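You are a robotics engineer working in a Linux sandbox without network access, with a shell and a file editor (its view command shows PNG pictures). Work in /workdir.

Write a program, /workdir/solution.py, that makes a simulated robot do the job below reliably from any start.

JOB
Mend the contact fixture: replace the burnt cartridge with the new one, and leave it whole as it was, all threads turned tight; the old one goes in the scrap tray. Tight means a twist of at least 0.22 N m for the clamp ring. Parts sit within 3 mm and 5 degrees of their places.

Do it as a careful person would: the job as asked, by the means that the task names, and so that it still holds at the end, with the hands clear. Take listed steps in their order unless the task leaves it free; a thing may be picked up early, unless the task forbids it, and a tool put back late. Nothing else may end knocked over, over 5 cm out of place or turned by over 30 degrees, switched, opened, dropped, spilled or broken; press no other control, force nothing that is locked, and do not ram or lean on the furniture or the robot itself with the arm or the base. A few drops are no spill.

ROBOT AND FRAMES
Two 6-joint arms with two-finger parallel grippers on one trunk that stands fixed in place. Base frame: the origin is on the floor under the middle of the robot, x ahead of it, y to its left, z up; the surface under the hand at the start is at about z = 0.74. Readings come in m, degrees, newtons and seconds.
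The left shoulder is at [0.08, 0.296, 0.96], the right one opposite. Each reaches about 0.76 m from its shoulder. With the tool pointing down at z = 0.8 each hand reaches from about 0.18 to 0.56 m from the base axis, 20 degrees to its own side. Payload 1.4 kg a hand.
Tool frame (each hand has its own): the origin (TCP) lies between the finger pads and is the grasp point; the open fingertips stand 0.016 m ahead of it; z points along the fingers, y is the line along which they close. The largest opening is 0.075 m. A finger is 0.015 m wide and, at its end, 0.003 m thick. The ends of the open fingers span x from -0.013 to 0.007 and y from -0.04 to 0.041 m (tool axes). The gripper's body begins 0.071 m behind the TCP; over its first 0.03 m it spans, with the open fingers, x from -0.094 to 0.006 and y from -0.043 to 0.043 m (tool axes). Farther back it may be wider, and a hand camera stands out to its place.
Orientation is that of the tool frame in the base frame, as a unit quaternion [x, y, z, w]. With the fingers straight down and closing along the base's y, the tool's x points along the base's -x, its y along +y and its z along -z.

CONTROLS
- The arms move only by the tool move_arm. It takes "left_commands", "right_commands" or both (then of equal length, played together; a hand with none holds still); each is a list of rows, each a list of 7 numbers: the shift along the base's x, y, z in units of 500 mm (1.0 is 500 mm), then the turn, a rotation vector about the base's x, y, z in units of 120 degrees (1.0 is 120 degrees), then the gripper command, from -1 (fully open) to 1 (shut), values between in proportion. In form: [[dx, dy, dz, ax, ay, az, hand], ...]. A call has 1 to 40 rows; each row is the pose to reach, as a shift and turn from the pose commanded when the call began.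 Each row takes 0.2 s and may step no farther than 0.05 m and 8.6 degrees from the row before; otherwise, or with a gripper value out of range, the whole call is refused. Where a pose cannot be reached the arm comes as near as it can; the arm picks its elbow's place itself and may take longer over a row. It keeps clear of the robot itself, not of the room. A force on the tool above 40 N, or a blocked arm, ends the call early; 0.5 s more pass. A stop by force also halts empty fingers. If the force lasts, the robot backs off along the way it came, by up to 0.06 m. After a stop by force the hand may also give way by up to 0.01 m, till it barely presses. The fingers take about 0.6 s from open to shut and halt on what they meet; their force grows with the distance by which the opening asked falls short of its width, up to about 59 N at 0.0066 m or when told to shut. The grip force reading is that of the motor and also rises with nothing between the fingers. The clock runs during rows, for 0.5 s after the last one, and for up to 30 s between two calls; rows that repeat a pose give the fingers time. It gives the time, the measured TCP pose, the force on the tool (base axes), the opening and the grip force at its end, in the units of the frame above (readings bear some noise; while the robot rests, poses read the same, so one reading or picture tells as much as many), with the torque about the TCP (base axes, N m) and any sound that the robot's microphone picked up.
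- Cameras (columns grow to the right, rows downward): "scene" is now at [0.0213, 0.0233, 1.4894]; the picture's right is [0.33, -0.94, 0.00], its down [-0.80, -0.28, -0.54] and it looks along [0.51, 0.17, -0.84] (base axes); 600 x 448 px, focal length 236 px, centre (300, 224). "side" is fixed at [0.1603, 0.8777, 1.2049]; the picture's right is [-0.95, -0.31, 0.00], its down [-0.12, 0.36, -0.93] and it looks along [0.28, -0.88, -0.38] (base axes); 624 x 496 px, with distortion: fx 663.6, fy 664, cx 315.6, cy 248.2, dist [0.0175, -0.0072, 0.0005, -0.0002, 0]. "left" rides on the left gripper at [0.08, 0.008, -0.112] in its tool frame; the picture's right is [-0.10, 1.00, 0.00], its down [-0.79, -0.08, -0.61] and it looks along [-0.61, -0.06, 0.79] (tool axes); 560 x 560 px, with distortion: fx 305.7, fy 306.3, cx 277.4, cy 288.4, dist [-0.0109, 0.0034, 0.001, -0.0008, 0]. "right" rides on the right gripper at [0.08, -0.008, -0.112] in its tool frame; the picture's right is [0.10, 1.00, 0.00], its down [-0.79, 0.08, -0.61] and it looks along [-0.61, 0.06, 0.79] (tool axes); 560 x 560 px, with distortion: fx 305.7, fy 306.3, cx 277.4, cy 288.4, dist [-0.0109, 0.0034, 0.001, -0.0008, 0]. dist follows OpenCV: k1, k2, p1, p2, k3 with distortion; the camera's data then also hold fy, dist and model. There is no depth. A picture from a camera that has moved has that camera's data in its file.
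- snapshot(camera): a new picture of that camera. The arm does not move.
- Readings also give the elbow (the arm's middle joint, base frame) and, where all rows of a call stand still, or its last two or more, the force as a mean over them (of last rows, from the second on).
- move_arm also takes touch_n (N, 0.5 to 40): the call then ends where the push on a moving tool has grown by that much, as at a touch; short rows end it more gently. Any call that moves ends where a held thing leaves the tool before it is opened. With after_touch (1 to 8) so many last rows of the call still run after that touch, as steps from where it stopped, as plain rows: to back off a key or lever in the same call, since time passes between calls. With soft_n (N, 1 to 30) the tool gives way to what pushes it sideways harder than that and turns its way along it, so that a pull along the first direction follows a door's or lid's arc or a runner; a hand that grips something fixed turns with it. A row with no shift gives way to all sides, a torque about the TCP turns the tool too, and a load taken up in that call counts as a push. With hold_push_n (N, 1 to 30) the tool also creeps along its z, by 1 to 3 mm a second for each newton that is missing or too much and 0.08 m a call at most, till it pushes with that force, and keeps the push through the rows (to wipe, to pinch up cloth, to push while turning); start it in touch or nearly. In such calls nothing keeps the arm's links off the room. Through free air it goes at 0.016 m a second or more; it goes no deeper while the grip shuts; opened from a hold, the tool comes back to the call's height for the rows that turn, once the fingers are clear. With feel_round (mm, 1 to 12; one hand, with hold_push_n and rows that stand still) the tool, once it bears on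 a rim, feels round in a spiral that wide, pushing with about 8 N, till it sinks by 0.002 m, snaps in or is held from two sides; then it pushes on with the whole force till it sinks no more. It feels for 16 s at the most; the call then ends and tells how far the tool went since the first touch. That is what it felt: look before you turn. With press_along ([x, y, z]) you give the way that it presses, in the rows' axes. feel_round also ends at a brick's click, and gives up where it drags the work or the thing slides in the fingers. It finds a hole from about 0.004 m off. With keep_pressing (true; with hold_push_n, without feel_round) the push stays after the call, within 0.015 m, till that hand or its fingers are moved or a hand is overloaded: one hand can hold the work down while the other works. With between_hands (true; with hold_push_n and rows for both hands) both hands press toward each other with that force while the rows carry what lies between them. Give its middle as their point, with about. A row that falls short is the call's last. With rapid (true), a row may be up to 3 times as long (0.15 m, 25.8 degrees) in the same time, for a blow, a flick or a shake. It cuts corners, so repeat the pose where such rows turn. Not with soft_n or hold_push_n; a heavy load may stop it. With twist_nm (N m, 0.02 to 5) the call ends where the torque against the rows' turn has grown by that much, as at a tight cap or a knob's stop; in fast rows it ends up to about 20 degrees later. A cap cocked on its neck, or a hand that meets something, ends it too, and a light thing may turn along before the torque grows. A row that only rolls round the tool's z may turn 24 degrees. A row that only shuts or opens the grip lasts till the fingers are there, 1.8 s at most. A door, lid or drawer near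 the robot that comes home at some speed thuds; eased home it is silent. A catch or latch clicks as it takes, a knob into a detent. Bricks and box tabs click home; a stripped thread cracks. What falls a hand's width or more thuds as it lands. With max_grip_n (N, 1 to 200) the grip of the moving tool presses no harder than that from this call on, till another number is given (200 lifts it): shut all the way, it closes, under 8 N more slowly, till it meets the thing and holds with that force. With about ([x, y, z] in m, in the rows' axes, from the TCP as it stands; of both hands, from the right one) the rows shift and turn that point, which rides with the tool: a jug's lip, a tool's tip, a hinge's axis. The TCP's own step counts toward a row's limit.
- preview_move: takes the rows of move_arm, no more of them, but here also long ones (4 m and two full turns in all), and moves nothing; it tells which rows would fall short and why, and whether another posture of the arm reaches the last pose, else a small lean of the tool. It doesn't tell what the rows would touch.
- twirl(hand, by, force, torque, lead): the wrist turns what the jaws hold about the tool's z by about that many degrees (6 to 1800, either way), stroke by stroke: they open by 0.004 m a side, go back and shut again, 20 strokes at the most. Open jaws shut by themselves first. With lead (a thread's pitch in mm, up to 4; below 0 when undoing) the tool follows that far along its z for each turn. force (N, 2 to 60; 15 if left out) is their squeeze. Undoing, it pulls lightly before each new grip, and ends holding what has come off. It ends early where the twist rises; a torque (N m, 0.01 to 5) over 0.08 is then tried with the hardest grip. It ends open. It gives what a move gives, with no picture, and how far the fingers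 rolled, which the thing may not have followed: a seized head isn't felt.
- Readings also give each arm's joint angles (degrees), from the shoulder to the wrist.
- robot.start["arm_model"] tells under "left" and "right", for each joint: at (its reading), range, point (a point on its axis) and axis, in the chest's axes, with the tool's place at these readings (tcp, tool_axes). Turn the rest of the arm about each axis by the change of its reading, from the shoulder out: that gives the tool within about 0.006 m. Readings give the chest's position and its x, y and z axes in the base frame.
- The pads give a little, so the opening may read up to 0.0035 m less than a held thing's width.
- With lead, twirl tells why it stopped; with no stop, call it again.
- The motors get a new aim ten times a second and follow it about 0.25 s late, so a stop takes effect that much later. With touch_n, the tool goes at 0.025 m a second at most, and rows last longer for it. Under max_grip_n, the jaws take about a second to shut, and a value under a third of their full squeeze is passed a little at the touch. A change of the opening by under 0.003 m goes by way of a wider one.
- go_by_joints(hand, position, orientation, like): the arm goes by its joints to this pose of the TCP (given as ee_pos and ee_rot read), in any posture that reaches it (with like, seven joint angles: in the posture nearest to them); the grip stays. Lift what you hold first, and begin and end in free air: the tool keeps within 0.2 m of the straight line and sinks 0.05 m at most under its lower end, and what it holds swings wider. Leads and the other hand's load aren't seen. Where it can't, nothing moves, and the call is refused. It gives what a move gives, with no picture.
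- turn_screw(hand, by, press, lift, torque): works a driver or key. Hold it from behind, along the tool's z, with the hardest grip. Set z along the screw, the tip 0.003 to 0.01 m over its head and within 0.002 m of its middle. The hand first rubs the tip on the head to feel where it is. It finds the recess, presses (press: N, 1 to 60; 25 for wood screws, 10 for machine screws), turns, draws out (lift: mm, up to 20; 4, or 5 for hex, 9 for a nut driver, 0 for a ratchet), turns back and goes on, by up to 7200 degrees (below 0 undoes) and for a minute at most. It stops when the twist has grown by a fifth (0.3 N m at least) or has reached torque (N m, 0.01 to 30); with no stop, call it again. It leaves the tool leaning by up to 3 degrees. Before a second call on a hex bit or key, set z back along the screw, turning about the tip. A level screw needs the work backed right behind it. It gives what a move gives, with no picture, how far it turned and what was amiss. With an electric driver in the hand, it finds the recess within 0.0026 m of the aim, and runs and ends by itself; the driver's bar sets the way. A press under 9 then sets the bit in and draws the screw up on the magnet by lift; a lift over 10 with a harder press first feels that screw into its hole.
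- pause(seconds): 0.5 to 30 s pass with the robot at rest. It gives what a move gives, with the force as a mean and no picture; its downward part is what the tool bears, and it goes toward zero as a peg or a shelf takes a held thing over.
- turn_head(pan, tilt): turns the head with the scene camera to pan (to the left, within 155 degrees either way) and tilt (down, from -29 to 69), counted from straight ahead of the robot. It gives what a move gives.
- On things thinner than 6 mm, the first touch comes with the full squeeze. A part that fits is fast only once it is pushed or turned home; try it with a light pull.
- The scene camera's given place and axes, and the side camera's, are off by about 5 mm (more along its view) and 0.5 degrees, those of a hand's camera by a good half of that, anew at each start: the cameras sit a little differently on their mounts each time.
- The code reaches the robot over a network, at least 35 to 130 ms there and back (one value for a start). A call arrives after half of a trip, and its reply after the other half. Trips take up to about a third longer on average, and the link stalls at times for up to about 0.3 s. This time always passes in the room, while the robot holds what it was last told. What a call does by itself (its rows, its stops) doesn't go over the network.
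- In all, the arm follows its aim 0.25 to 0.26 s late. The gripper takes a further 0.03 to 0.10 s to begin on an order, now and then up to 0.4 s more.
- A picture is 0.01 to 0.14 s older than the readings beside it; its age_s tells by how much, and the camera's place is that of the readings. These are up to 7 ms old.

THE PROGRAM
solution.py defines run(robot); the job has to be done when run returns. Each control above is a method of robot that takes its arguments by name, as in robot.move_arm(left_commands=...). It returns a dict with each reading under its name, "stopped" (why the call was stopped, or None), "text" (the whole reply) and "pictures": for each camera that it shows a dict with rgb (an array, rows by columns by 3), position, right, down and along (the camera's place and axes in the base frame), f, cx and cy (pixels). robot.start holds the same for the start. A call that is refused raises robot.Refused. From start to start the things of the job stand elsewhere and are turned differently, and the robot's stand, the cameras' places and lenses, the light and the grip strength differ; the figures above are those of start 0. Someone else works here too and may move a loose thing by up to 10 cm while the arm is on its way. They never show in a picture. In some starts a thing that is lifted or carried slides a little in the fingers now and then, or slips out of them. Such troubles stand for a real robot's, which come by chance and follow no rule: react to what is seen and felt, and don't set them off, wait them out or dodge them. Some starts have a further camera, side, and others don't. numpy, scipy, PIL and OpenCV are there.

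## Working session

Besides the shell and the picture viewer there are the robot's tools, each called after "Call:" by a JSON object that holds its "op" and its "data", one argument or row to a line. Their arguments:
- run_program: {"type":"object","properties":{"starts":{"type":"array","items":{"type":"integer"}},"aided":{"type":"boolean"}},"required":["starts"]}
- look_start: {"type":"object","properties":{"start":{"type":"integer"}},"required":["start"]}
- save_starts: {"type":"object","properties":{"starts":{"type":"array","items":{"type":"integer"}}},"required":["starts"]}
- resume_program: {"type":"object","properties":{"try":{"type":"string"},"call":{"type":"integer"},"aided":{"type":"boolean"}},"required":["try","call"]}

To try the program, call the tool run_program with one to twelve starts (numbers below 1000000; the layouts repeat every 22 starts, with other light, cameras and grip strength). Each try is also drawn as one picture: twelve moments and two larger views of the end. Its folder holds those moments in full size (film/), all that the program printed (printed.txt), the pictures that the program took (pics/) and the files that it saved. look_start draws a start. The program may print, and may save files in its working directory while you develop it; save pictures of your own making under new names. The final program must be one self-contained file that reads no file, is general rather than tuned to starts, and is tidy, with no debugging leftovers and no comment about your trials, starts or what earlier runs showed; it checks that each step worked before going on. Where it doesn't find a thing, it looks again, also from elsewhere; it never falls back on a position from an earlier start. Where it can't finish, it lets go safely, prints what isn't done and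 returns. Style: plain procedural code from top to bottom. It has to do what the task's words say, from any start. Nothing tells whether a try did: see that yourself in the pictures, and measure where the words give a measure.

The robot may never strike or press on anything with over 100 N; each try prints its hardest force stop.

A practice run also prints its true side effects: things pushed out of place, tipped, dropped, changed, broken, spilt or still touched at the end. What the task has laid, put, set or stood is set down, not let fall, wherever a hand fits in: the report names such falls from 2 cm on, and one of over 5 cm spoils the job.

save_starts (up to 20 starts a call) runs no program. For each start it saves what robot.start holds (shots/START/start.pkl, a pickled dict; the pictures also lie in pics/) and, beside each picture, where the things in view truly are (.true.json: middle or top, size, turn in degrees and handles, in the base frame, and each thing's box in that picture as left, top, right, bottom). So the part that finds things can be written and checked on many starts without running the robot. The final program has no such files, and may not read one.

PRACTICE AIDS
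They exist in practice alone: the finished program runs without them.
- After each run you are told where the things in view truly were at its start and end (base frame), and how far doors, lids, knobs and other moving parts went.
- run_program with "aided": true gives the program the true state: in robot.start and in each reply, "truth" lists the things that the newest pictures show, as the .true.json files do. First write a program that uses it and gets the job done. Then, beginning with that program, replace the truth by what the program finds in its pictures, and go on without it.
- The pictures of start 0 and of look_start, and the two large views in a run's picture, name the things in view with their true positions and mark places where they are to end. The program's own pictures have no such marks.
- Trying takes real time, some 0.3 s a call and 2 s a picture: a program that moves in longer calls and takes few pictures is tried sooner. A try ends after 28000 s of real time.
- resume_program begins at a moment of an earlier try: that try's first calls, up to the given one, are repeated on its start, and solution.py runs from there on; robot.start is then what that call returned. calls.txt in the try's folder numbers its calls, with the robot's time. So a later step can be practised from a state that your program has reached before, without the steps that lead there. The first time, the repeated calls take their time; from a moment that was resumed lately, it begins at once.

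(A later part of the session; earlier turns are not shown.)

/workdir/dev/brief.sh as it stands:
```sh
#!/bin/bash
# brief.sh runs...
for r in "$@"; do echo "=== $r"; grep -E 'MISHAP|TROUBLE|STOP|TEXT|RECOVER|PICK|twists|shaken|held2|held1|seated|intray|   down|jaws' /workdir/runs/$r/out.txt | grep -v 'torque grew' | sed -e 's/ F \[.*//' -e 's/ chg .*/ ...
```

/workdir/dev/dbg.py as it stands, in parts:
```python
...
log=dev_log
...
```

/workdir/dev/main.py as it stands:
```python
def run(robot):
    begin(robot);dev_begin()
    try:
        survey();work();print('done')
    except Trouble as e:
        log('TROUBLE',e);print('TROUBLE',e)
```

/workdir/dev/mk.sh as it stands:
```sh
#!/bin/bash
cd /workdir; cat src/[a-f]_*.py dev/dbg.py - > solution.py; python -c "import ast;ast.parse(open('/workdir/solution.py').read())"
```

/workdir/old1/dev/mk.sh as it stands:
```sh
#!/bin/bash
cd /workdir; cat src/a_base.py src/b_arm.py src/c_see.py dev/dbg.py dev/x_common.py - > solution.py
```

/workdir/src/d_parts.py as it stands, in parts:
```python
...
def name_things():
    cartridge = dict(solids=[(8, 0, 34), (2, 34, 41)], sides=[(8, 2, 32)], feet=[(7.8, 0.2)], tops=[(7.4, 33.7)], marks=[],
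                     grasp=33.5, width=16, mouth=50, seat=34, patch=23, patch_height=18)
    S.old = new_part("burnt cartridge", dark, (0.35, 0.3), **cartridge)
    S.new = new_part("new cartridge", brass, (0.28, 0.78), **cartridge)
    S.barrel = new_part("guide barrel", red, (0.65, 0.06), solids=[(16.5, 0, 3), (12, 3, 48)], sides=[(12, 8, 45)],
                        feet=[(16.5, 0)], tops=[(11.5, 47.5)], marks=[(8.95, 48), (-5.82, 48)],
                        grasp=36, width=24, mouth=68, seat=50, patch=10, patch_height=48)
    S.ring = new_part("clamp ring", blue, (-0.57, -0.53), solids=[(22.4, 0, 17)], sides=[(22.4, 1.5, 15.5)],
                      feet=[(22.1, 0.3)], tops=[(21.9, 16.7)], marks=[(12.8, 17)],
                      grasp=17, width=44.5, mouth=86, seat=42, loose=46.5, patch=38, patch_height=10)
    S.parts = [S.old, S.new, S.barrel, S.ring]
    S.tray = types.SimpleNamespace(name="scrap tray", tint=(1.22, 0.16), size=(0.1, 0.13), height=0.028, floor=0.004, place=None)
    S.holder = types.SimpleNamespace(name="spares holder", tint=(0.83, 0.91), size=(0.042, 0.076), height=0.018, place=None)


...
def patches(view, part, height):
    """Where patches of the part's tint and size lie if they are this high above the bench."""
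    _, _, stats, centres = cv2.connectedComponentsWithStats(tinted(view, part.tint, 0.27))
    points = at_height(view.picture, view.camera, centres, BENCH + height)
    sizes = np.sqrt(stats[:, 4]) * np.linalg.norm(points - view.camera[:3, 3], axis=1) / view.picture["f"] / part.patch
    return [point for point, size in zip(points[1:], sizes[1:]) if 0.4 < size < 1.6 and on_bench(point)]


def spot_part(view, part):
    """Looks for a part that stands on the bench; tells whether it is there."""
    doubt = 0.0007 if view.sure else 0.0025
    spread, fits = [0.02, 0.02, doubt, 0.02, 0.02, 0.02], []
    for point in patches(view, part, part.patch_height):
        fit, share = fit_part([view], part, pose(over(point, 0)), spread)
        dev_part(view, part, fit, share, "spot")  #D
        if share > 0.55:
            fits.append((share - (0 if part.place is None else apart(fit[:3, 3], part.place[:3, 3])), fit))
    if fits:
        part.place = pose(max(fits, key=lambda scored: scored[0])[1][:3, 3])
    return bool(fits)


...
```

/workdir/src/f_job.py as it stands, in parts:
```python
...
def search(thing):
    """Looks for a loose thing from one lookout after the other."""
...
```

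View /workdir/v/a.png

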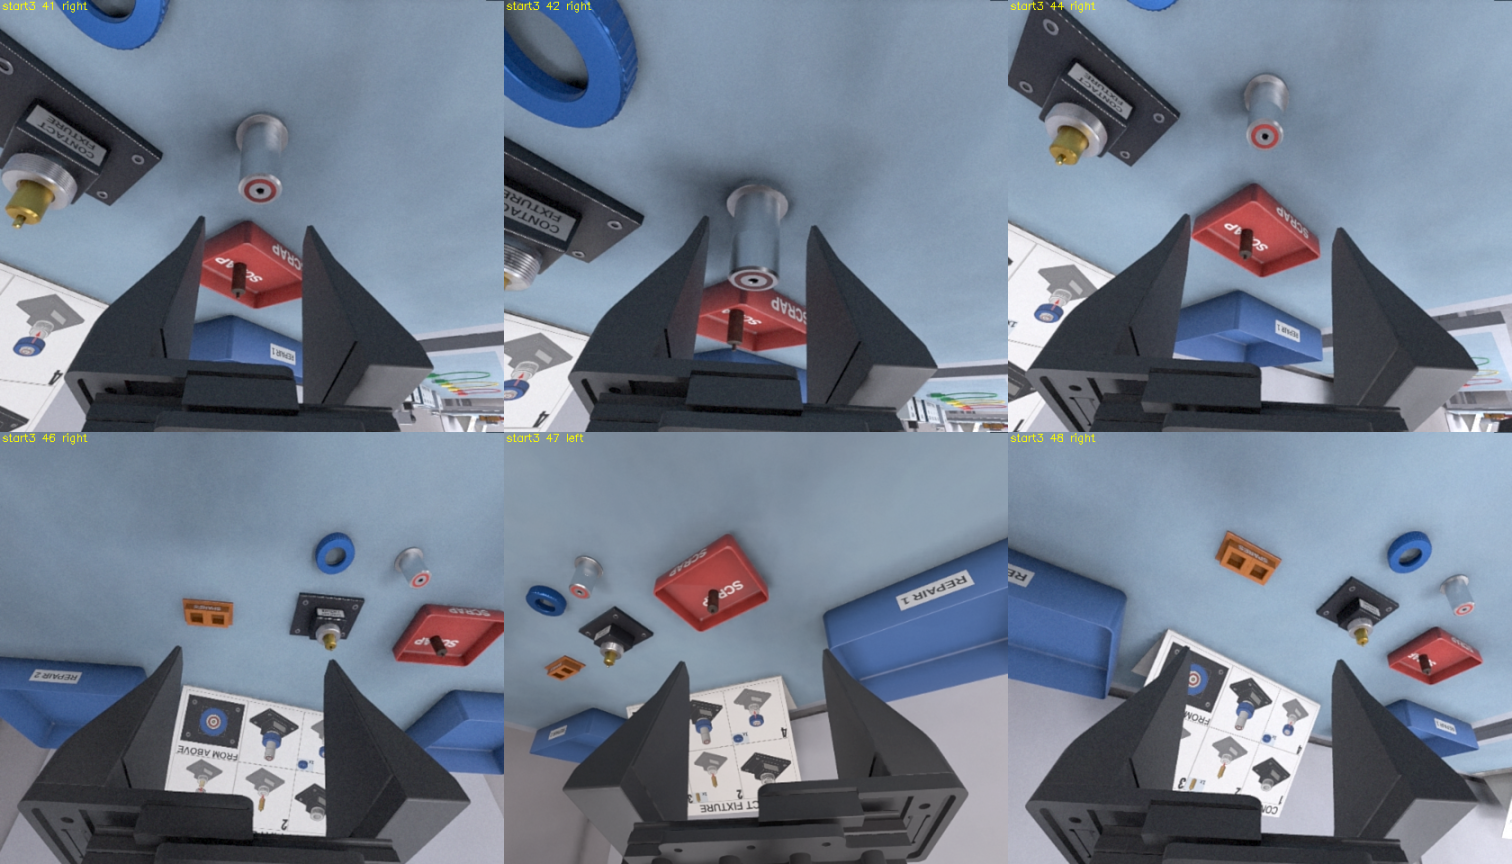

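```bash
cd /workdir; for r in runs/018_start*; do ls -l --time-style=full-iso $r/k001.pkl $r/k020.pkl $r/k040.pkl $r/out.txt $r/ck_30.pkl 2>/dev/null | awk '{print $7,$9}'; ls $r/k*.pkl | wc -l; done; cat runs/018_start3/printed.txt; head -3 runs/018_start3/calls.txt; nproc; free -m
```

```text
12:36:11.301332203 runs/018_start0/ck_30.pkl
12:35:27.012102051 runs/018_start0/k001.pkl
12:42:27.104508984 runs/018_start0/k020.pkl
12:45:50.167173674 runs/018_start0/k040.pkl
12:53:17.183153599 runs/018_start0/out.txt
67
12:36:04.197271575 runs/018_start3/ck_30.pkl
12:35:26.560193935 runs/018_start3/k001.pkl
12:42:33.227182518 runs/018_start3/k020.pkl
12:46:04.383173035 runs/018_start3/k040.pkl
12:53:49.735152137 runs/018_start3/out.txt
76
12:36:05.583199927 runs/018_start8/ck_30.pkl
12:35:26.904337839 runs/018_start8/k001.pkl
12:42:09.743183572 runs/018_start8/k020.pkl
12:45:29.600899184 runs/018_start8/k040.pkl
12:53:24.451153272 runs/018_start8/out.txt
75
Mishap: the guide barrel is not where it was.
done
1 1.0 s move_arm
2 3.6 s move_arm
3 3.6 s snapshot
2
               total        used        free      shared  buff/cache   available
Mem:            3984         345        3504          13         358        3639
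Swap:              0           0           0
```

```bash
cd /workdir; python - <<'E'
p='/workdir/src/d_parts.py';s=open(p).read()
s=s.replace("grasp=33.5, width=16","grasp=36, width=16")
s=s.replace("""    for point in patches(view, part, part.patch_height):
        fit,""","""    for point in patches(view, part, part.patch_height) + ([] if part.place is None else [part.place[:3, 3]]):
        fit,""")
open(p,'w').write(s)
E
dev/mk.sh < dev/main.py
```

```text
(no output)
```

Call:
{"op": "run_program", "data": {
  "starts": [1,2,4,5,6,7,9,10,11,12,13,14],
  "aided": true
}}

```text
start 1: the program ran to its end; ended at 644 s after 365 calls; force stops 0; side effects: none; picture: runs/019_start1/film.png
truly, at the start (base frame, m): new cartridge middle [0.541, -0.167, 0.76], turned 122.0 degrees; guide barrel middle [0.48, -0.05, 0.814], turned -90.0 degrees; clamp ring middle [0.48, -0.05, 0.79], turned -90.0 degrees; scrap tray top [0.49, 0.15, 0.744], turned -90.0 degrees; scrap tray middle [0.49, 0.15, 0.754], turned -90.0 degrees; spares holder middle [0.49, -0.23, 0.749], turned -90.0 degrees
truly, at the end (base frame, m): new cartridge middle [0.48, -0.05, 0.794], turned 135.0 degrees; guide barrel middle [0.48, -0.05, 0.814], turned -90.0 degrees; clamp ring middle [0.48, -0.05, 0.79], turned -54.0 degrees; burnt cartridge middle [0.504, 0.144, 0.764], turned -70.0 degrees; scrap tray top [0.49, 0.15, 0.744], turned -90.0 degrees; spares holder middle [0.49, -0.23, 0.749], turned -90.0 degrees; scrap tray middle [0.49, 0.15, 0.754], turned -90.0 degrees
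Mishap: the clamp ring is not where it was.
done

start 2: the program ran to its end; ended at 608 s after 343 calls; force stops 0; side effects: none; picture: runs/019_start2/film.png
truly, at the start (base frame, m): new cartridge middle [0.388, -0.041, 0.76], turned -151.0 degrees; guide barrel middle [0.48, 0.0, 0.814], turned -90.0 degrees; clamp ring middle [0.48, 0.0, 0.79], turned -90.0 degrees; scrap tray top [0.49, 0.2, 0.744], turned -90.0 degrees; scrap tray middle [0.49, 0.2, 0.754], turned -90.0 degrees; spares holder middle [0.49, -0.18, 0.749], turned -90.0 degrees
truly, at the end (base frame, m): new cartridge middle [0.48, 0.001, 0.794], turned -154.0 degrees; guide barrel middle [0.48, 0.001, 0.814], turned -109.0 degrees; clamp ring middle [0.48, 0.0, 0.79], turned -163.0 degrees; burnt cartridge middle [0.503, 0.198, 0.764], turned -69.0 degrees; scrap tray top [0.49, 0.2, 0.744], turned -90.0 degrees; spares holder middle [0.49, -0.18, 0.749], turned -90.0 degrees; scrap tray middle [0.49, 0.2, 0.754], turned -90.0 degrees
Mishap: the guide barrel has been moved.
done

start 4: the program ran to its end; ended at 570 s after 338 calls; force stops 0; side effects: none; picture: runs/019_start4/film.png
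truly, at the start (base frame, m): new cartridge middle [0.321, 0.039, 0.76], turned -157.0 degrees; guide barrel middle [0.48, 0.1, 0.814], turned -90.0 degrees; clamp ring middle [0.48, 0.1, 0.79], turned -90.0 degrees; scrap tray top [0.49, 0.3, 0.744], turned -90.0 degrees; scrap tray middle [0.49, 0.3, 0.754], turned -90.0 degrees; spares holder middle [0.49, -0.08, 0.749], turned -90.0 degrees
truly, at the end (base frame, m): new cartridge middle [0.48, 0.1, 0.794], turned -138.0 degrees; guide barrel middle [0.48, 0.1, 0.814], turned -90.0 degrees; clamp ring middle [0.48, 0.1, 0.79], turned -50.0 degrees; burnt cartridge middle [0.5, 0.302, 0.764], turned -65.0 degrees; scrap tray top [0.49, 0.3, 0.744], turned -90.0 degrees; scrap tray middle [0.49, 0.3, 0.754], turned -90.0 degrees; spares holder middle [0.49, -0.08, 0.749], turned -90.0 degrees
done

start 5: the program ran to its end; ended at 593 s after 346 calls; force stops 0; side effects: none; picture: runs/019_start5/film.png
truly, at the start (base frame, m): new cartridge middle [0.488, -0.011, 0.76], turned -139.0 degrees; guide barrel middle [0.48, -0.1, 0.814], turned -90.0 degrees; clamp ring middle [0.48, -0.1, 0.79], turned -90.0 degrees; scrap tray top [0.49, 0.1, 0.744], turned -90.0 degrees; scrap tray middle [0.49, 0.1, 0.754], turned -90.0 degrees; spares holder middle [0.49, -0.28, 0.749], turned -90.0 degrees
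truly, at the end (base frame, m): new cartridge middle [0.48, -0.1, 0.794], turned -147.0 degrees; guide barrel middle [0.48, -0.1, 0.814], turned -89.0 degrees; clamp ring middle [0.48, -0.1, 0.79], turned -164.0 degrees; burnt cartridge middle [0.508, 0.09, 0.764], turned -72.0 degrees; scrap tray top [0.49, 0.1, 0.744], turned -90.0 degrees; spares holder middle [0.49, -0.28, 0.749], turned -90.0 degrees; scrap tray middle [0.49, 0.1, 0.754], turned -90.0 degrees
done

start 6: the program ran to its end; ended at 600 s after 344 calls; force stops 0; side effects: none; picture: runs/019_start6/film.png
truly, at the start (base frame, m): new cartridge middle [0.486, -0.207, 0.76], turned 35.0 degrees; guide barrel middle [0.48, 0.05, 0.814], turned -90.0 degrees; clamp ring middle [0.48, 0.05, 0.79], turned -90.0 degrees; scrap tray top [0.49, 0.25, 0.744], turned -90.0 degrees; scrap tray middle [0.49, 0.25, 0.754], turned -90.0 degrees; spares holder middle [0.49, -0.13, 0.749], turned -90.0 degrees
truly, at the end (base frame, m): new cartridge middle [0.48, 0.05, 0.794], turned 45.0 degrees; guide barrel middle [0.48, 0.051, 0.814], turned -90.0 degrees; clamp ring middle [0.48, 0.05, 0.79], turned -47.0 degrees; burnt cartridge middle [0.499, 0.248, 0.764], turned -67.0 degrees; scrap tray top [0.49, 0.25, 0.744], turned -90.0 degrees; scrap tray middle [0.49, 0.25, 0.754], turned -90.0 degrees; spares holder middle [0.49, -0.13, 0.749], turned -90.0 degrees
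done

start 7: the program ran to its end; ended at 597 s after 338 calls; force stops 0; side effects: none; picture: runs/019_start7/film.png
truly, at the start (base frame, m): new cartridge middle [0.513, -0.186, 0.76], turned 58.0 degrees; guide barrel middle [0.48, -0.1, 0.814], turned -90.0 degrees; clamp ring middle [0.48, -0.1, 0.79], turned -90.0 degrees; scrap tray top [0.49, 0.1, 0.744], turned -90.0 degrees; scrap tray middle [0.49, 0.1, 0.754], turned -90.0 degrees; spares holder middle [0.49, -0.28, 0.749], turned -90.0 degrees
truly, at the end (base frame, m): new cartridge middle [0.48, -0.1, 0.794], turned 69.0 degrees; guide barrel middle [0.48, -0.1, 0.814], turned -90.0 degrees; clamp ring middle [0.48, -0.1, 0.79], turned -51.0 degrees; burnt cartridge middle [0.511, 0.087, 0.764], turned -72.0 degrees; scrap tray top [0.49, 0.1, 0.744], turned -90.0 degrees; spares holder middle [0.49, -0.28, 0.749], turned -90.0 degrees; scrap tray middle [0.49, 0.1, 0.754], turned -90.0 degrees
done

start 9: the program ran to its end; ended at 568 s after 335 calls; force stops 0; side effects: none; picture: runs/019_start9/film.png
truly, at the start (base frame, m): new cartridge middle [0.401, -0.005, 0.76], turned -138.0 degrees; guide barrel middle [0.48, 0.1, 0.814], turned -90.0 degrees; clamp ring middle [0.48, 0.1, 0.79], turned -90.0 degrees; scrap tray top [0.49, 0.3, 0.744], turned -90.0 degrees; spares holder middle [0.49, -0.08, 0.749], turned -90.0 degrees; scrap tray middle [0.49, 0.3, 0.754], turned -90.0 degrees
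truly, at the end (base frame, m): new cartridge middle [0.48, 0.1, 0.794], turned -123.0 degrees; guide barrel middle [0.48, 0.1, 0.814], turned -90.0 degrees; clamp ring middle [0.48, 0.1, 0.79], turned -165.0 degrees; burnt cartridge middle [0.498, 0.301, 0.764], turned -63.0 degrees; scrap tray top [0.49, 0.3, 0.744], turned -90.0 degrees; scrap tray middle [0.49, 0.3, 0.754], turned -90.0 degrees; spares holder middle [0.49, -0.08, 0.749], turned -90.0 degrees
done

start 10: the program ran to its end; ended at 604 s after 359 calls; force stops 0; side effects: none; picture: runs/019_start10/film.png
truly, at the start (base frame, m): new cartridge middle [0.555, -0.269, 0.76], turned -21.0 degrees; guide barrel middle [0.48, -0.1, 0.814], turned -90.0 degrees; clamp ring middle [0.48, -0.1, 0.79], turned -90.0 degrees; scrap tray top [0.49, 0.1, 0.744], turned -90.0 degrees; spares holder middle [0.49, -0.28, 0.749], turned -90.0 degrees; scrap tray middle [0.49, 0.1, 0.754], turned -90.0 degrees
truly, at the end (base frame, m): new cartridge middle [0.48, -0.1, 0.794], turned 2.0 degrees; guide barrel middle [0.48, -0.1, 0.814], turned -106.0 degrees; clamp ring middle [0.48, -0.1, 0.79], turned -47.0 degrees; burnt cartridge middle [0.506, 0.089, 0.764], turned -70.0 degrees; scrap tray top [0.49, 0.1, 0.744], turned -90.0 degrees; spares holder middle [0.49, -0.28, 0.749], turned -90.0 degrees; scrap tray middle [0.49, 0.1, 0.754], turned -90.0 degrees
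Mishap: the guide barrel has been moved.
done

start 11: the program ran to its end; ended at 609 s after 340 calls; force stops 0; side effects: none; picture: runs/019_start11/film.png
truly, at the start (base frame, m): new cartridge middle [0.564, -0.057, 0.76], turned -134.0 degrees; guide barrel middle [0.48, -0.05, 0.814], turned -90.0 degrees; clamp ring middle [0.48, -0.05, 0.79], turned -90.0 degrees; scrap tray top [0.49, 0.15, 0.744], turned -90.0 degrees; spares holder middle [0.49, -0.23, 0.749], turned -90.0 degrees; scrap tray middle [0.49, 0.15, 0.754], turned -90.0 degrees
truly, at the end (base frame, m): new cartridge middle [0.48, -0.05, 0.794], turned -133.0 degrees; guide barrel middle [0.48, -0.05, 0.814], turned -93.0 degrees; clamp ring middle [0.48, -0.05, 0.79], turned -52.0 degrees; burnt cartridge middle [0.499, 0.146, 0.764], turned -69.0 degrees; scrap tray top [0.49, 0.15, 0.744], turned -90.0 degrees; spares holder middle [0.49, -0.23, 0.749], turned -90.0 degrees; scrap tray middle [0.49, 0.15, 0.754], turned -90.0 degrees
done

start 12: the program ran to its end; ended at 585 s after 340 calls; force stops 0; side effects: none; picture: runs/019_start12/film.png
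truly, at the start (base frame, m): new cartridge middle [0.422, -0.235, 0.76], turned -35.0 degrees; guide barrel middle [0.48, 0.05, 0.814], turned -90.0 degrees; clamp ring middle [0.48, 0.05, 0.79], turned -90.0 degrees; scrap tray top [0.49, 0.25, 0.744], turned -90.0 degrees; scrap tray middle [0.49, 0.25, 0.754], turned -90.0 degrees; spares holder middle [0.49, -0.13, 0.749], turned -90.0 degrees
truly, at the end (base frame, m): new cartridge middle [0.48, 0.05, 0.794], turned -5.0 degrees; guide barrel middle [0.48, 0.05, 0.814], turned -91.0 degrees; clamp ring middle [0.48, 0.05, 0.79], turned -50.0 degrees; burnt cartridge middle [0.495, 0.25, 0.764], turned -66.0 degrees; scrap tray top [0.49, 0.25, 0.744], turned -90.0 degrees; scrap tray middle [0.49, 0.25, 0.754], turned -90.0 degrees; spares holder middle [0.49, -0.13, 0.749], turned -90.0 degrees
done

start 13: the program ran to its end; ended at 581 s after 343 calls; force stops 0; side effects: none; picture: runs/019_start13/film.png
truly, at the start (base frame, m): new cartridge middle [0.413, -0.131, 0.76], turned 7.0 degrees; guide barrel middle [0.48, -0.1, 0.814], turned -90.0 degrees; clamp ring middle [0.48, -0.1, 0.79], turned -90.0 degrees; scrap tray top [0.49, 0.1, 0.744], turned -90.0 degrees; scrap tray middle [0.49, 0.1, 0.754], turned -90.0 degrees; spares holder middle [0.49, -0.28, 0.749], turned -90.0 degrees
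truly, at the end (base frame, m): new cartridge middle [0.48, -0.1, 0.794], turned 6.0 degrees; guide barrel middle [0.48, -0.1, 0.814], turned -90.0 degrees; clamp ring middle [0.48, -0.1, 0.79], turned -50.0 degrees; burnt cartridge middle [0.506, 0.091, 0.764], turned -71.0 degrees; scrap tray top [0.49, 0.1, 0.744], turned -90.0 degrees; spares holder middle [0.49, -0.28, 0.749], turned -90.0 degrees; scrap tray middle [0.49, 0.1, 0.754], turned -90.0 degrees
done

start 14: the program ran to its end; ended at 584 s after 341 calls; force stops 0; side effects: none; picture: runs/019_start14/film.png
truly, at the start (base frame, m): new cartridge middle [0.43, -0.297, 0.76], turned 57.0 degrees; guide barrel middle [0.48, -0.05, 0.814], turned -90.0 degrees; clamp ring middle [0.48, -0.05, 0.79], turned -90.0 degrees; scrap tray top [0.49, 0.15, 0.744], turned -90.0 degrees; scrap tray middle [0.49, 0.15, 0.754], turned -90.0 degrees; spares holder middle [0.49, -0.23, 0.749], turned -90.0 degrees
truly, at the end (base frame, m): new cartridge middle [0.48, -0.05, 0.794], turned 88.0 degrees; guide barrel middle [0.48, -0.05, 0.814], turned -90.0 degrees; clamp ring middle [0.48, -0.05, 0.79], turned -47.0 degrees; burnt cartridge middle [0.503, 0.143, 0.764], turned -70.0 degrees; scrap tray top [0.49, 0.15, 0.744], turned -90.0 degrees; spares holder middle [0.49, -0.23, 0.749], turned -90.0 degrees; scrap tray middle [0.49, 0.15, 0.754], turned -90.0 degrees
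done
```

```bash
cd /workdir
for s in 1 2 10; do echo == $s; grep -v glide runs/019_start$s/out.txt | grep -B7 -A9 MISHAP  | cut -c1-200; done; grep -h -E 'STOP|TEXT|jaws|shaken' runs/019*/out.txt | grep -v 'torque grew' | cut -c1-200
```

```text
== 1
[415s c247]    seated guide barrel 0.78 [ 1.4  0.1 50. ] err [ 0.2 -0.1 -0. ] tilt 0.5/0 chg [ 1.4  0.1 -0.   0.2 -0.4  0. ]
[415s c247] STEP put_ring_on
[415s c247] CKPT 247 247
[415s c247] PICK clamp ring right 0 22
[422s c251] look right k57 98 0.89 [ 1.7 -1.5  0.5 -0.1  0.  -0. ]
[422s c251]    spot clamp ring 0.42 [-146.3  -68.1    0.3] err [ 2.7  2.  -0.2] tilt 0.5/0 chg [-48.3 -50.7   0.1   0.4  -0.4  -0. ]
[422s c251]    spot clamp ring 0.0 [-96.2 -17.9   0. ] err [55.9 49.1 -0.5] tilt 0.0/0 chg [ 1.8 -0.5 -0.2  0.   0.  -0. ]
[422s c251] MISHAP the clamp ring is not where it was
[424s c254] look left k58 95 0.83 [ 0.2 -1.8  2.1 -0.5 -0.2  0.1]
[424s c254] RECOVER burnt foot [ 24.  194.    3.5] tilt 0 yaw -70.0 new c foot [ 0.   0.  33.5] tilt 0 yaw 135.0 guide foot [ 1.  0. 50.] tilt 0 yaw -90.0 clamp foot [-156.   -64.     0.5] tilt 0 yaw 
[428s c257] look right k59 163 0.99 [-1.2  0.3  1.1 -0.   0.1  0. ]
[428s c257] RECOVER burnt foot [ 24.  194.    3.5] tilt 0 yaw -70.0 new c foot [ 0.   0.  33.5] tilt 0 yaw 135.0 guide foot [ 1.  0. 50.] tilt 0 yaw -90.0 clamp foot [-156.   -64.     0.5] tilt 0 yaw 
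[430s c259] look left k60 142 0.92 [-0.3  0.3 -0.1  0.2 -0.2  0. ]
[430s c259]    spot clamp ring 0.88 [-152.9  -73.7    0. ] err [-1.1 -0.2 -0.5] tilt 0.0/0  
[430s c259] STEP put_ring_on
[430s c259] CKPT 259 259
[430s c259] PICK clamp ring right 0 22
== 2
[341s c200]    spot guide barrel 1.0 [   4.5 -103.9   -0.2] err [ 0.7  0.3 -0.2] tilt 0.1/0 chg [86.4 35.7 -0.1  0.  -0.1 -0. ]
[341s c200]    spot guide barrel 0.16 [-34.3  94.5   0. ] err [-44.2 197.3   0. ] tilt 0.0/0 chg [ 47.7 234.1   0.1  -0.   -0.    0. ]
[341s c200]    spot guide barrel 0.02 [-12.7 125.5  -0. ] err [-23.6 229.   -0. ] tilt 0.0/0 chg [ 69.2 265.1   0.1   0.    0.   -0. ]
[341s c200]    spot guide barrel 0.24 [-49.4  94.8  -0.1] err [-59.4 197.2  -0.1] tilt 0.2/0 chg [ 32.5 234.4   0.   -0.1  -0.2   0. ]
[341s c200]    spot guide barrel 0.08 [-54.1 190.3  -0. ] err [-67.  292.5  -0. ] tilt 0.0/0 chg [ 27.8 330.    0.1  -0.   -0.    0. ]
[341s c200]    spot guide barrel 0.2 [-19.   88.7  -0.2] err [-28.8 192.   -0.2] tilt 0.2/0 chg [ 62.9 228.4  -0.1   0.1  -0.1  -0. ]
[341s c200]    spot guide barrel 0.04 [ -68.2 -135.1    0. ] err [-70.9 -33.2   0. ] tilt 0.1/0 chg [13.7  4.5  0.1 -0.   0.   0. ]
[341s c200] MISHAP the guide barrel has been moved
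[344s c203] look left k42 127 0.86 [ 0.3 -0.7  3.2 -0.3 -0.5  0. ]
[344s c203] RECOVER burnt foot [ 23.  198.    3.5] tilt 0 yaw -69.0 new c foot [ 0.   0.  33.5] tilt 0 yaw -155.0 guide foot [   7. -104.    0.] tilt 0 yaw -101.0 clamp foot [-100.    58.     0.5] til
[347s c206] look right k43 144 0.99 [-0.1 -0.7  0.3  0.1 -0.1 -0.1]
[347s c206] RECOVER burnt foot [ 23.  198.    3.5] tilt 0 yaw -69.0 new c foot [ 0.   0.  33.5] tilt 0 yaw -155.0 guide foot [   7. -104.    0.] tilt 0 yaw -101.0 clamp foot [-100.    58.     0.5] til
[347s c206] STEP <lambda>
[347s c206] CKPT 206 206
[347s c206] PICK guide barrel right 20 22
[352s c210] look right k44 138 0.99 [-0.2  1.  -0.1  0.  -0.  -0. ]
[352s c210]    spot guide barrel 1.0 [   4.2 -103.6   -0.2] err [ 0.2  0.4 -0.2] tilt 0.6/0 chg [-0.3  0.3 -0.1  0.4 -0.4  0. ]
== 10
[339s c207] STEP <lambda>
[339s c207] CKPT 207 207
[339s c207] PICK guide barrel right 0 22
[346s c211] look right k44 161 0.98 [ 1.4 -0.8 -0.5 -0.2 -0.  -0.1]
[346s c211]    spot guide barrel 0.14 [-12.9 113.9   0. ] err [ 6.3 19.   0. ] tilt 0.1/0 chg [89.5 56.2 -0.1 -0.1  0.  -0. ]
[346s c211]    spot guide barrel 0.92 [-19.6  95.4  -0.2] err [ 0.7 -0.1 -0.2] tilt 0.3/0 chg [82.8 37.7 -0.4  0.2 -0.1 -0. ]
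[346s c211]    spot guide barrel 0.04 [-89.5  57.2   0. ] err [-66.8 -42.3   0. ] tilt 0.0/0 chg [12.8 -0.5 -0.1 -0.   0.   0. ]
[346s c211] MISHAP the guide barrel has been moved
[348s c214] look left k45 110 0.86 [ 0.7 -1.9  3.1 -0.6 -0.3  0.1]
[348s c214] RECOVER burnt foot [ 26.  189.    3.5] tilt 0 yaw -70.0 new c foot [ 0.   0.  33.5] tilt 0 yaw 2.0 guide foot [-26.  94.   0.] tilt 0 yaw -75.0 clamp foot [-96.  -46.    0.5] tilt 0 yaw -2
[351s c217] look right k46 171 0.99 [-1.4  1.7  0.   0.1 -0.1  0.1]
[351s c217] RECOVER burnt foot [ 26.  189.    3.5] tilt 0 yaw -70.0 new c foot [ 0.   0.  33.5] tilt 0 yaw 2.0 guide foot [-26.  94.   0.] tilt 0 yaw -75.0 clamp foot [-96.  -46.    0.5] tilt 0 yaw -2
[351s c217] STEP <lambda>
[351s c217] CKPT 217 217
[351s c217] PICK guide barrel right 20 22
[356s c221] look right k47 74 0.96 [ 0.6  0.2 -0.9 -0.3 -0.1 -0. ]
[356s c221]    spot guide barrel 1.0 [-20.   95.9  -0.2] err [ 0.3  0.4 -0.2] tilt 0.4/0 chg [-0.4  0.5  0.   0.4 -0.   0. ]
[340s c192]   shaken [ 1.  -0.5 41.3] w 14.3 g 37.3 F [0.0, 0.2, -0.2] T [-0.04, 0.0, 0.0] off [ 0.1 -1.2 -0.1 -0.4  0.2 -0.1]
[435s c256]   shaken [-0.1 -0.3 76.6] w 44.4 g 45.0 F [-0.4, -0.2, -0.7] T [-0.01, 0.01, 0.03] off [-1.2 -1.  -0.7 -0.1  0.3 -0. ]
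[323s c189]   shaken [ 1.  -0.7 40.9] w 14.6 g 42.1 F [-1.2, -0.2, 0.9] T [0.0, 0.0, 0.01] off [ 0.  -1.1 -0.3 -0.3 -0.3 -0.1]
[322s c183]   shaken [ 1.4 -1.5 41.7] w 14.6 g 40.6 F [1.4, 1.2, 0.1] T [-0.04, 0.03, -0.05] off [ 0.5 -1.2 -0.2 -0.  -0.  -0.2]
[378s c224]   shaken [-0.8  0.8 57.9] w 23.5 g 40.6 F [2.8, -0.6, -2.4] T [-0.01, -0.03, -0.01] off [-5.1  2.  -5.6  0.6  0.9 -0.1]
```

```bash
cd /workdir; python - <<'E'
import glob,re,numpy as np
for f in sorted(glob.glob('runs/019*/out.txt')):
    out=[]
    for l in open(f):
        m=re.search(r'(held\d) (\w+ \w+) ([\d.]+) \[.*?\] err \[(.*?)\] tilt (\S+) chg \[(.*?)\]',l)
        if m:
            c=np.array(m[6].split(),float);e=np.array(m[4].split(),float)
            if np.abs(c[:3]).max()>2.2 or np.abs(c[3:]).max()>1.5 or float(m[3])<.6 and 'new' not in m[2] or np.abs(e).max()>3: out.append(l.strip()[:150])
    tw=[l.split('twists')[1].split(' w ')[0] for l in open(f) if 'twists' in l]
    print(f[5:-8],'entered',sum('entered' in l for l in open(f)),tw)
    for o in out:print('    ',o)
E
```

```text
019_start1 entered 3 [' [0, 0, 0.08, 0.16, 0.28, 0.29, 0.27, 0.45, 0.21, 0.25, 0.31, 0.31, 0.43, 0.47, 0.53] 19']
     [306s c173]    held1 burnt cartridge 0.59 [  7.6 197.2  25.4] err [ 1.7  0.3 -3.1] tilt 0.2/0 chg [ 2.  -0.9 -1.   0.  -0.2 -0. ]
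019_start10 entered 3 [' [0, 0, 0.04, 0.16, 0.32, 0.38, 0.41, 0.27, 0.34, 0.4, 0.63] 22']
019_start11 entered 3 [' [0, 0, 0.1, 0.19, 0.23, 0.25, 0.37, 0.47, 0.39, 0.52] 32']
     [287s c162]    held1 burnt cartridge 0.82 [ 24.7 199.3  23.6] err [ 2.3  4.2 -3.9] tilt 0.5/1 chg [ 1.4 -0.9 -0.7 -0.3 -0.   0. ]
019_start12 entered 3 [' [0, 0, 0.05, 0.06, 0.14, 0.24, 0.31, 0.21, 0.44, 0.39, 0.47, 0.47] 32']
     [276s c162]    held1 burnt cartridge 0.85 [ 21.3 201.4  24.2] err [-0.2  2.  -3.3] tilt 0.4/0 chg [ 1.8 -0.4 -1.8 -0.  -0.4 -0. ]
019_start13 entered 3 [' [0, 0, 0.04, 0.09, 0.19, 0.23, 0.13, 0.25, 0.33, 0.37, 0.44, 0.53] 22']
019_start14 entered 3 [' [0, 0, 0.1, 0.17, 0.24, 0.23, 0.25, 0.35, 0.23, 0.3, 0.28, 0.37, 0.37, 0.6] 21']
019_start2 entered 3 [' [0, 0, 0.12, 0.17, 0.25, 0.34, 0.4, 0.46, 0.48] 32']
     [196s c101]    held1 clamp ring 0.98 [-101.7   57.7   20.9] err [-1.3 -1.5  1.4] tilt 1.2/1 chg [-1.5 -1.1 -2.8 -0.1  0.8 -0. ]
     [388s c234]    held2 guide barrel 1.0 [ 0.6  0.4 50.5] err [ 0.5 -0.6  0.5] tilt 0.3/0 chg [-0.   0.1 -3.   0.1  0.   0. ]
019_start4 entered 3 [' [0, 0, 0.16, 0.18, 0.17, 0.16, 0.23, 0.41, 0.43, 0.46, 0.46] 26']
     [265s c159]    held1 burnt cartridge 0.77 [ 20.6 202.2  24.1] err [-1.2 -0.3 -3.4] tilt 0.4/1 chg [ 1.9 -0.6 -0.6 -0.3 -0.3 -0. ]
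019_start5 entered 3 [' [0, 0, 0.14, 0.16, 0.26, 0.24, 0.33, 0.36, 0.31, 0.21, 0.17, 0.39, 0.52] 25']
     [270s c160]    held1 burnt cartridge 0.7 [ 12.2 194.2  23.9] err [ 1.  -0.5 -3.6] tilt 0.1/0 chg [ 1.9 -1.  -0.8 -0.   0.  -0. ]
019_start6 entered 3 [' [0, 0, 0.16, 0.25, 0.19, 0.24, 0.33, 0.33, 0.39, 0.33, 0.32, 0.23, 0.15, 0.26, 0.45, 0.54] 17']
     [278s c161]    held1 burnt cartridge 0.93 [  9.  199.1  25.5] err [ 0.8 -0.2 -4. ] tilt 0.5/1 chg [ 2.1 -0.8 -1.1 -0.2 -0.4 -0. ]
019_start7 entered 3 [' [0, 0, 0.05, 0.12, 0.23, 0.23, 0.4, 0.33, 0.41, 0.31, 0.26, 0.35, 0.18, 0.42, 0.5] 22']
     [286s c162]    held1 burnt cartridge 0.55 [ 21.5 190.4  27.1] err [ 0.1  0.7 -0.4] tilt 0.5/0 chg [ 1.  -0.7  0.  -0.2  0.1  0. ]
019_start9 entered 3 [' [0, 0, 0.12, 0.1, 0.3, 0.24, 0.28, 0.29, 0.29, 0.17, 0.32, 0.53, 0.54] 26']
     [252s c152]    held1 burnt cartridge 0.86 [ 17.2 204.3  25.5] err [ 0.1  3.6 -3. ] tilt 0.1/0 chg [ 0.9 -0.  -1.3  0.  -0.2 -0. ]
     [286s c174]    held2 new cartridge 0.64 [-1.6 -1.1 66.9] err [0.2 0.1 0.4] tilt 0.9/0 chg [-2.5  1.4  2.7 -0.5 -0.3 -0. ]
```

Call:
{"op": "run_program", "data": {
  "starts": [15,16,17,18,19,20,21,100,101,102,103,104],
  "aided": true
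}}

```text
start 15: the program ran to its end; ended at 573 s after 329 calls; force stops 0; side effects: none; picture: runs/020_start15/film.png
truly, at the start (base frame, m): new cartridge middle [0.421, -0.118, 0.76], turned -136.0 degrees; guide barrel middle [0.48, 0.0, 0.814], turned -90.0 degrees; clamp ring middle [0.48, 0.0, 0.79], turned -90.0 degrees; scrap tray top [0.49, 0.2, 0.744], turned -90.0 degrees; spares holder middle [0.49, -0.18, 0.749], turned -90.0 degrees; scrap tray middle [0.49, 0.2, 0.754], turned -90.0 degrees
truly, at the end (base frame, m): new cartridge middle [0.48, 0.0, 0.794], turned -135.0 degrees; guide barrel middle [0.48, 0.0, 0.814], turned -90.0 degrees; clamp ring middle [0.48, 0.0, 0.79], turned -164.0 degrees; burnt cartridge middle [0.498, 0.198, 0.764], turned -68.0 degrees; scrap tray top [0.49, 0.2, 0.744], turned -90.0 degrees; scrap tray middle [0.49, 0.2, 0.754], turned -90.0 degrees; spares holder middle [0.49, -0.18, 0.749], turned -90.0 degrees
done

start 16: the program ran to its end; ended at 587 s after 332 calls; force stops 0; side effects: none; picture: runs/020_start16/film.png
truly, at the start (base frame, m): new cartridge middle [0.422, -0.268, 0.76], turned -173.0 degrees; guide barrel middle [0.48, -0.05, 0.814], turned -90.0 degrees; clamp ring middle [0.48, -0.05, 0.79], turned -90.0 degrees; scrap tray top [0.49, 0.15, 0.744], turned -90.0 degrees; spares holder middle [0.49, -0.23, 0.749], turned -90.0 degrees; scrap tray middle [0.49, 0.15, 0.754], turned -90.0 degrees
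truly, at the end (base frame, m): new cartridge middle [0.48, -0.05, 0.794], turned -146.0 degrees; guide barrel middle [0.48, -0.05, 0.814], turned -90.0 degrees; clamp ring middle [0.48, -0.05, 0.79], turned -167.0 degrees; burnt cartridge middle [0.504, 0.144, 0.764], turned -70.0 degrees; scrap tray top [0.49, 0.15, 0.744], turned -90.0 degrees; spares holder middle [0.49, -0.23, 0.749], turned -90.0 degrees; scrap tray middle [0.49, 0.15, 0.754], turned -90.0 degrees
done

start 17: the program ran to its end; ended at 612 s after 357 calls; force stops 0; side effects: none; picture: runs/020_start17/film.png
truly, at the start (base frame, m): new cartridge middle [0.314, -0.003, 0.76], turned 128.0 degrees; guide barrel middle [0.48, 0.05, 0.814], turned -90.0 degrees; clamp ring middle [0.48, 0.05, 0.79], turned -90.0 degrees; scrap tray top [0.49, 0.25, 0.744], turned -90.0 degrees; spares holder middle [0.49, -0.13, 0.749], turned -90.0 degrees; scrap tray middle [0.49, 0.25, 0.754], turned -90.0 degrees
truly, at the end (base frame, m): new cartridge middle [0.48, 0.05, 0.794], turned 148.0 degrees; guide barrel middle [0.48, 0.05, 0.814], turned -87.0 degrees; clamp ring middle [0.48, 0.05, 0.79], turned -47.0 degrees; burnt cartridge middle [0.498, 0.249, 0.764], turned -63.0 degrees; scrap tray top [0.49, 0.25, 0.744], turned -90.0 degrees; scrap tray middle [0.49, 0.25, 0.754], turned -90.0 degrees; spares holder middle [0.49, -0.13, 0.749], turned -90.0 degrees
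done

start 18: the program ran to its end; ended at 604 s after 344 calls; force stops 0; side effects: none; picture: runs/020_start18/film.png
truly, at the start (base frame, m): new cartridge middle [0.408, 0.035, 0.76], turned -65.0 degrees; guide barrel middle [0.53, 0.1, 0.814], turned -90.0 degrees; clamp ring middle [0.53, 0.1, 0.79], turned -90.0 degrees; scrap tray top [0.54, 0.3, 0.744], turned -90.0 degrees; spares holder middle [0.54, -0.08, 0.749], turned -90.0 degrees; scrap tray middle [0.54, 0.3, 0.754], turned -90.0 degrees
truly, at the end (base frame, m): new cartridge middle [0.53, 0.1, 0.794], turned -50.0 degrees; guide barrel middle [0.53, 0.1, 0.814], turned -94.0 degrees; clamp ring middle [0.53, 0.1, 0.79], turned -165.0 degrees; burnt cartridge middle [0.549, 0.303, 0.764], turned -66.0 degrees; scrap tray top [0.54, 0.3, 0.744], turned -90.0 degrees; scrap tray middle [0.54, 0.3, 0.754], turned -90.0 degrees; spares holder middle [0.54, -0.08, 0.749], turned -90.0 degrees
done

start 19: the program ran to its end; ended at 610 s after 343 calls; force stops 0; side effects: none; picture: runs/020_start19/film.png
truly, at the start (base frame, m): new cartridge middle [0.561, 0.0, 0.76], turned -132.0 degrees; guide barrel middle [0.48, -0.1, 0.814], turned -90.0 degrees; clamp ring middle [0.48, -0.1, 0.79], turned -90.0 degrees; scrap tray top [0.49, 0.1, 0.744], turned -90.0 degrees; spares holder middle [0.49, -0.28, 0.749], turned -90.0 degrees; scrap tray middle [0.49, 0.1, 0.754], turned -90.0 degrees
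truly, at the end (base frame, m): new cartridge middle [0.48, -0.1, 0.794], turned -135.0 degrees; guide barrel middle [0.48, -0.1, 0.814], turned -90.0 degrees; clamp ring middle [0.48, -0.1, 0.79], turned -51.0 degrees; burnt cartridge middle [0.505, 0.089, 0.764], turned -72.0 degrees; scrap tray top [0.49, 0.1, 0.744], turned -90.0 degrees; spares holder middle [0.49, -0.28, 0.749], turned -90.0 degrees; scrap tray middle [0.49, 0.1, 0.754], turned -90.0 degrees
done

start 20: the program ran to its end; ended at 589 s after 345 calls; force stops 0; side effects: none; picture: runs/020_start20/film.png
truly, at the start (base frame, m): new cartridge middle [0.555, -0.22, 0.76], turned -119.0 degrees; guide barrel middle [0.48, -0.05, 0.814], turned -90.0 degrees; clamp ring middle [0.48, -0.05, 0.79], turned -90.0 degrees; scrap tray top [0.49, 0.15, 0.744], turned -90.0 degrees; spares holder middle [0.49, -0.23, 0.749], turned -90.0 degrees; scrap tray middle [0.49, 0.15, 0.754], turned -90.0 degrees
truly, at the end (base frame, m): new cartridge middle [0.48, -0.05, 0.794], turned -95.0 degrees; guide barrel middle [0.48, -0.05, 0.814], turned -92.0 degrees; clamp ring middle [0.48, -0.05, 0.79], turned -49.0 degrees; burnt cartridge middle [0.502, 0.146, 0.764], turned -68.0 degrees; scrap tray top [0.49, 0.15, 0.744], turned -90.0 degrees; spares holder middle [0.49, -0.23, 0.749], turned -90.0 degrees; scrap tray middle [0.49, 0.15, 0.754], turned -90.0 degrees
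done

start 21: the program ran to its end; ended at 600 s after 351 calls; force stops 0; side effects: none; picture: runs/020_start21/film.png
truly, at the start (base frame, m): new cartridge middle [0.553, 0.168, 0.76], turned 175.0 degrees; guide barrel middle [0.48, 0.1, 0.814], turned -90.0 degrees; clamp ring middle [0.48, 0.1, 0.79], turned -90.0 degrees; scrap tray top [0.49, 0.3, 0.744], turned -90.0 degrees; spares holder middle [0.49, -0.08, 0.749], turned -90.0 degrees; scrap tray middle [0.49, 0.3, 0.754], turned -90.0 degrees
truly, at the end (base frame, m): new cartridge middle [0.48, 0.1, 0.794], turned 165.0 degrees; guide barrel middle [0.48, 0.1, 0.814], turned -80.0 degrees; clamp ring middle [0.48, 0.1, 0.79], turned -54.0 degrees; burnt cartridge middle [0.498, 0.302, 0.764], turned -65.0 degrees; scrap tray top [0.49, 0.3, 0.744], turned -90.0 degrees; scrap tray middle [0.49, 0.3, 0.754], turned -90.0 degrees; spares holder middle [0.49, -0.08, 0.749], turned -90.0 degrees
Mishap: the guide barrel has been moved.
done

start 100: the program ran to its end; ended at 569 s after 337 calls; force stops 0; side effects: none; picture: runs/020_start100/film.png
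truly, at the start (base frame, m): new cartridge middle [0.422, -0.235, 0.76], turned -35.0 degrees; guide barrel middle [0.48, 0.05, 0.814], turned -90.0 degrees; clamp ring middle [0.48, 0.05, 0.79], turned -90.0 degrees; scrap tray top [0.49, 0.25, 0.744], turned -90.0 degrees; spares holder middle [0.49, -0.13, 0.749], turned -90.0 degrees; scrap tray middle [0.49, 0.25, 0.754], turned -90.0 degrees
truly, at the end (base frame, m): new cartridge middle [0.48, 0.05, 0.794], turned -6.0 degrees; guide barrel middle [0.48, 0.05, 0.814], turned -90.0 degrees; clamp ring middle [0.48, 0.05, 0.79], turned -49.0 degrees; burnt cartridge middle [0.497, 0.249, 0.764], turned -67.0 degrees; scrap tray top [0.49, 0.25, 0.744], turned -90.0 degrees; scrap tray middle [0.49, 0.25, 0.754], turned -90.0 degrees; spares holder middle [0.49, -0.13, 0.749], turned -90.0 degrees
Mishap: the guide barrel has been moved.
done

start 101: the program ran to its end; ended at 603 s after 353 calls; force stops 0; side effects: none; picture: runs/020_start101/film.png
truly, at the start (base frame, m): new cartridge middle [0.413, -0.131, 0.76], turned 7.0 degrees; guide barrel middle [0.48, -0.1, 0.814], turned -90.0 degrees; clamp ring middle [0.48, -0.1, 0.79], turned -90.0 degrees; scrap tray top [0.49, 0.1, 0.744], turned -90.0 degrees; spares holder middle [0.49, -0.28, 0.749], turned -90.0 degrees; scrap tray middle [0.49, 0.1, 0.754], turned -90.0 degrees; leaflet middle [0.725, -0.166, 0.873], turned -91.0 degrees
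truly, at the end (base frame, m): new cartridge middle [0.48, -0.1, 0.794], turned 4.0 degrees; guide barrel middle [0.48, -0.1, 0.814], turned -90.0 degrees; clamp ring middle [0.48, -0.1, 0.79], turned -49.0 degrees; burnt cartridge middle [0.505, 0.092, 0.764], turned -71.0 degrees; scrap tray top [0.49, 0.1, 0.744], turned -90.0 degrees; spares holder middle [0.49, -0.28, 0.749], turned -90.0 degrees; scrap tray middle [0.49, 0.1, 0.754], turned -90.0 degrees
done

start 102: the program ran to its end; ended at 576 s after 338 calls; force stops 0; side effects: none; picture: runs/020_start102/film.png
truly, at the start (base frame, m): new cartridge middle [0.43, -0.297, 0.76], turned 57.0 degrees; guide barrel middle [0.48, -0.05, 0.814], turned -90.0 degrees; clamp ring middle [0.48, -0.05, 0.79], turned -90.0 degrees; scrap tray top [0.49, 0.15, 0.744], turned -90.0 degrees; spares holder middle [0.49, -0.23, 0.749], turned -90.0 degrees; scrap tray middle [0.49, 0.15, 0.754], turned -90.0 degrees
truly, at the end (base frame, m): new cartridge middle [0.48, -0.05, 0.794], turned 89.0 degrees; guide barrel middle [0.48, -0.05, 0.814], turned -90.0 degrees; clamp ring middle [0.48, -0.05, 0.79], turned -50.0 degrees; burnt cartridge middle [0.5, 0.145, 0.764], turned -70.0 degrees; scrap tray top [0.49, 0.15, 0.744], turned -90.0 degrees; spares holder middle [0.49, -0.23, 0.749], turned -90.0 degrees; scrap tray middle [0.49, 0.15, 0.754], turned -90.0 degrees
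done

start 103: the program ran to its end; ended at 571 s after 334 calls; force stops 0; side effects: none; picture: runs/020_start103/film.png
truly, at the start (base frame, m): new cartridge middle [0.421, -0.118, 0.76], turned -136.0 degrees; guide barrel middle [0.48, 0.0, 0.814], turned -90.0 degrees; clamp ring middle [0.48, 0.0, 0.79], turned -90.0 degrees; scrap tray top [0.49, 0.2, 0.744], turned -90.0 degrees; scrap tray middle [0.49, 0.2, 0.754], turned -90.0 degrees; spares holder middle [0.49, -0.18, 0.749], turned -90.0 degrees
truly, at the end (base frame, m): new cartridge middle [0.48, 0.0, 0.794], turned -128.0 degrees; guide barrel middle [0.48, 0.0, 0.814], turned -90.0 degrees; clamp ring middle [0.48, 0.0, 0.79], turned -168.0 degrees; burnt cartridge middle [0.497, 0.197, 0.764], turned -67.0 degrees; scrap tray top [0.49, 0.2, 0.744], turned -90.0 degrees; scrap tray middle [0.49, 0.2, 0.754], turned -90.0 degrees; spares holder middle [0.49, -0.18, 0.749], turned -90.0 degrees
done

start 104: the program ran to its end; ended at 581 s after 351 calls; force stops 0; side effects: none; picture: runs/020_start104/film.png
truly, at the start (base frame, m): new cartridge middle [0.422, -0.268, 0.76], turned -173.0 degrees; guide barrel middle [0.48, -0.05, 0.814], turned -90.0 degrees; clamp ring middle [0.48, -0.05, 0.79], turned -90.0 degrees; scrap tray top [0.49, 0.15, 0.744], turned -90.0 degrees; spares holder middle [0.49, -0.23, 0.749], turned -90.0 degrees; scrap tray middle [0.49, 0.15, 0.754], turned -90.0 degrees
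truly, at the end (base frame, m): new cartridge middle [0.48, -0.05, 0.794], turned -147.0 degrees; guide barrel middle [0.48, -0.05, 0.814], turned -83.0 degrees; clamp ring middle [0.48, -0.05, 0.79], turned -50.0 degrees; burnt cartridge middle [0.503, 0.144, 0.764], turned -70.0 degrees; scrap tray top [0.49, 0.15, 0.744], turned -90.0 degrees; spares holder middle [0.49, -0.23, 0.749], turned -90.0 degrees; scrap tray middle [0.49, 0.15, 0.754], turned -90.0 degrees
Mishap: the guide barrel has been moved.
done
```

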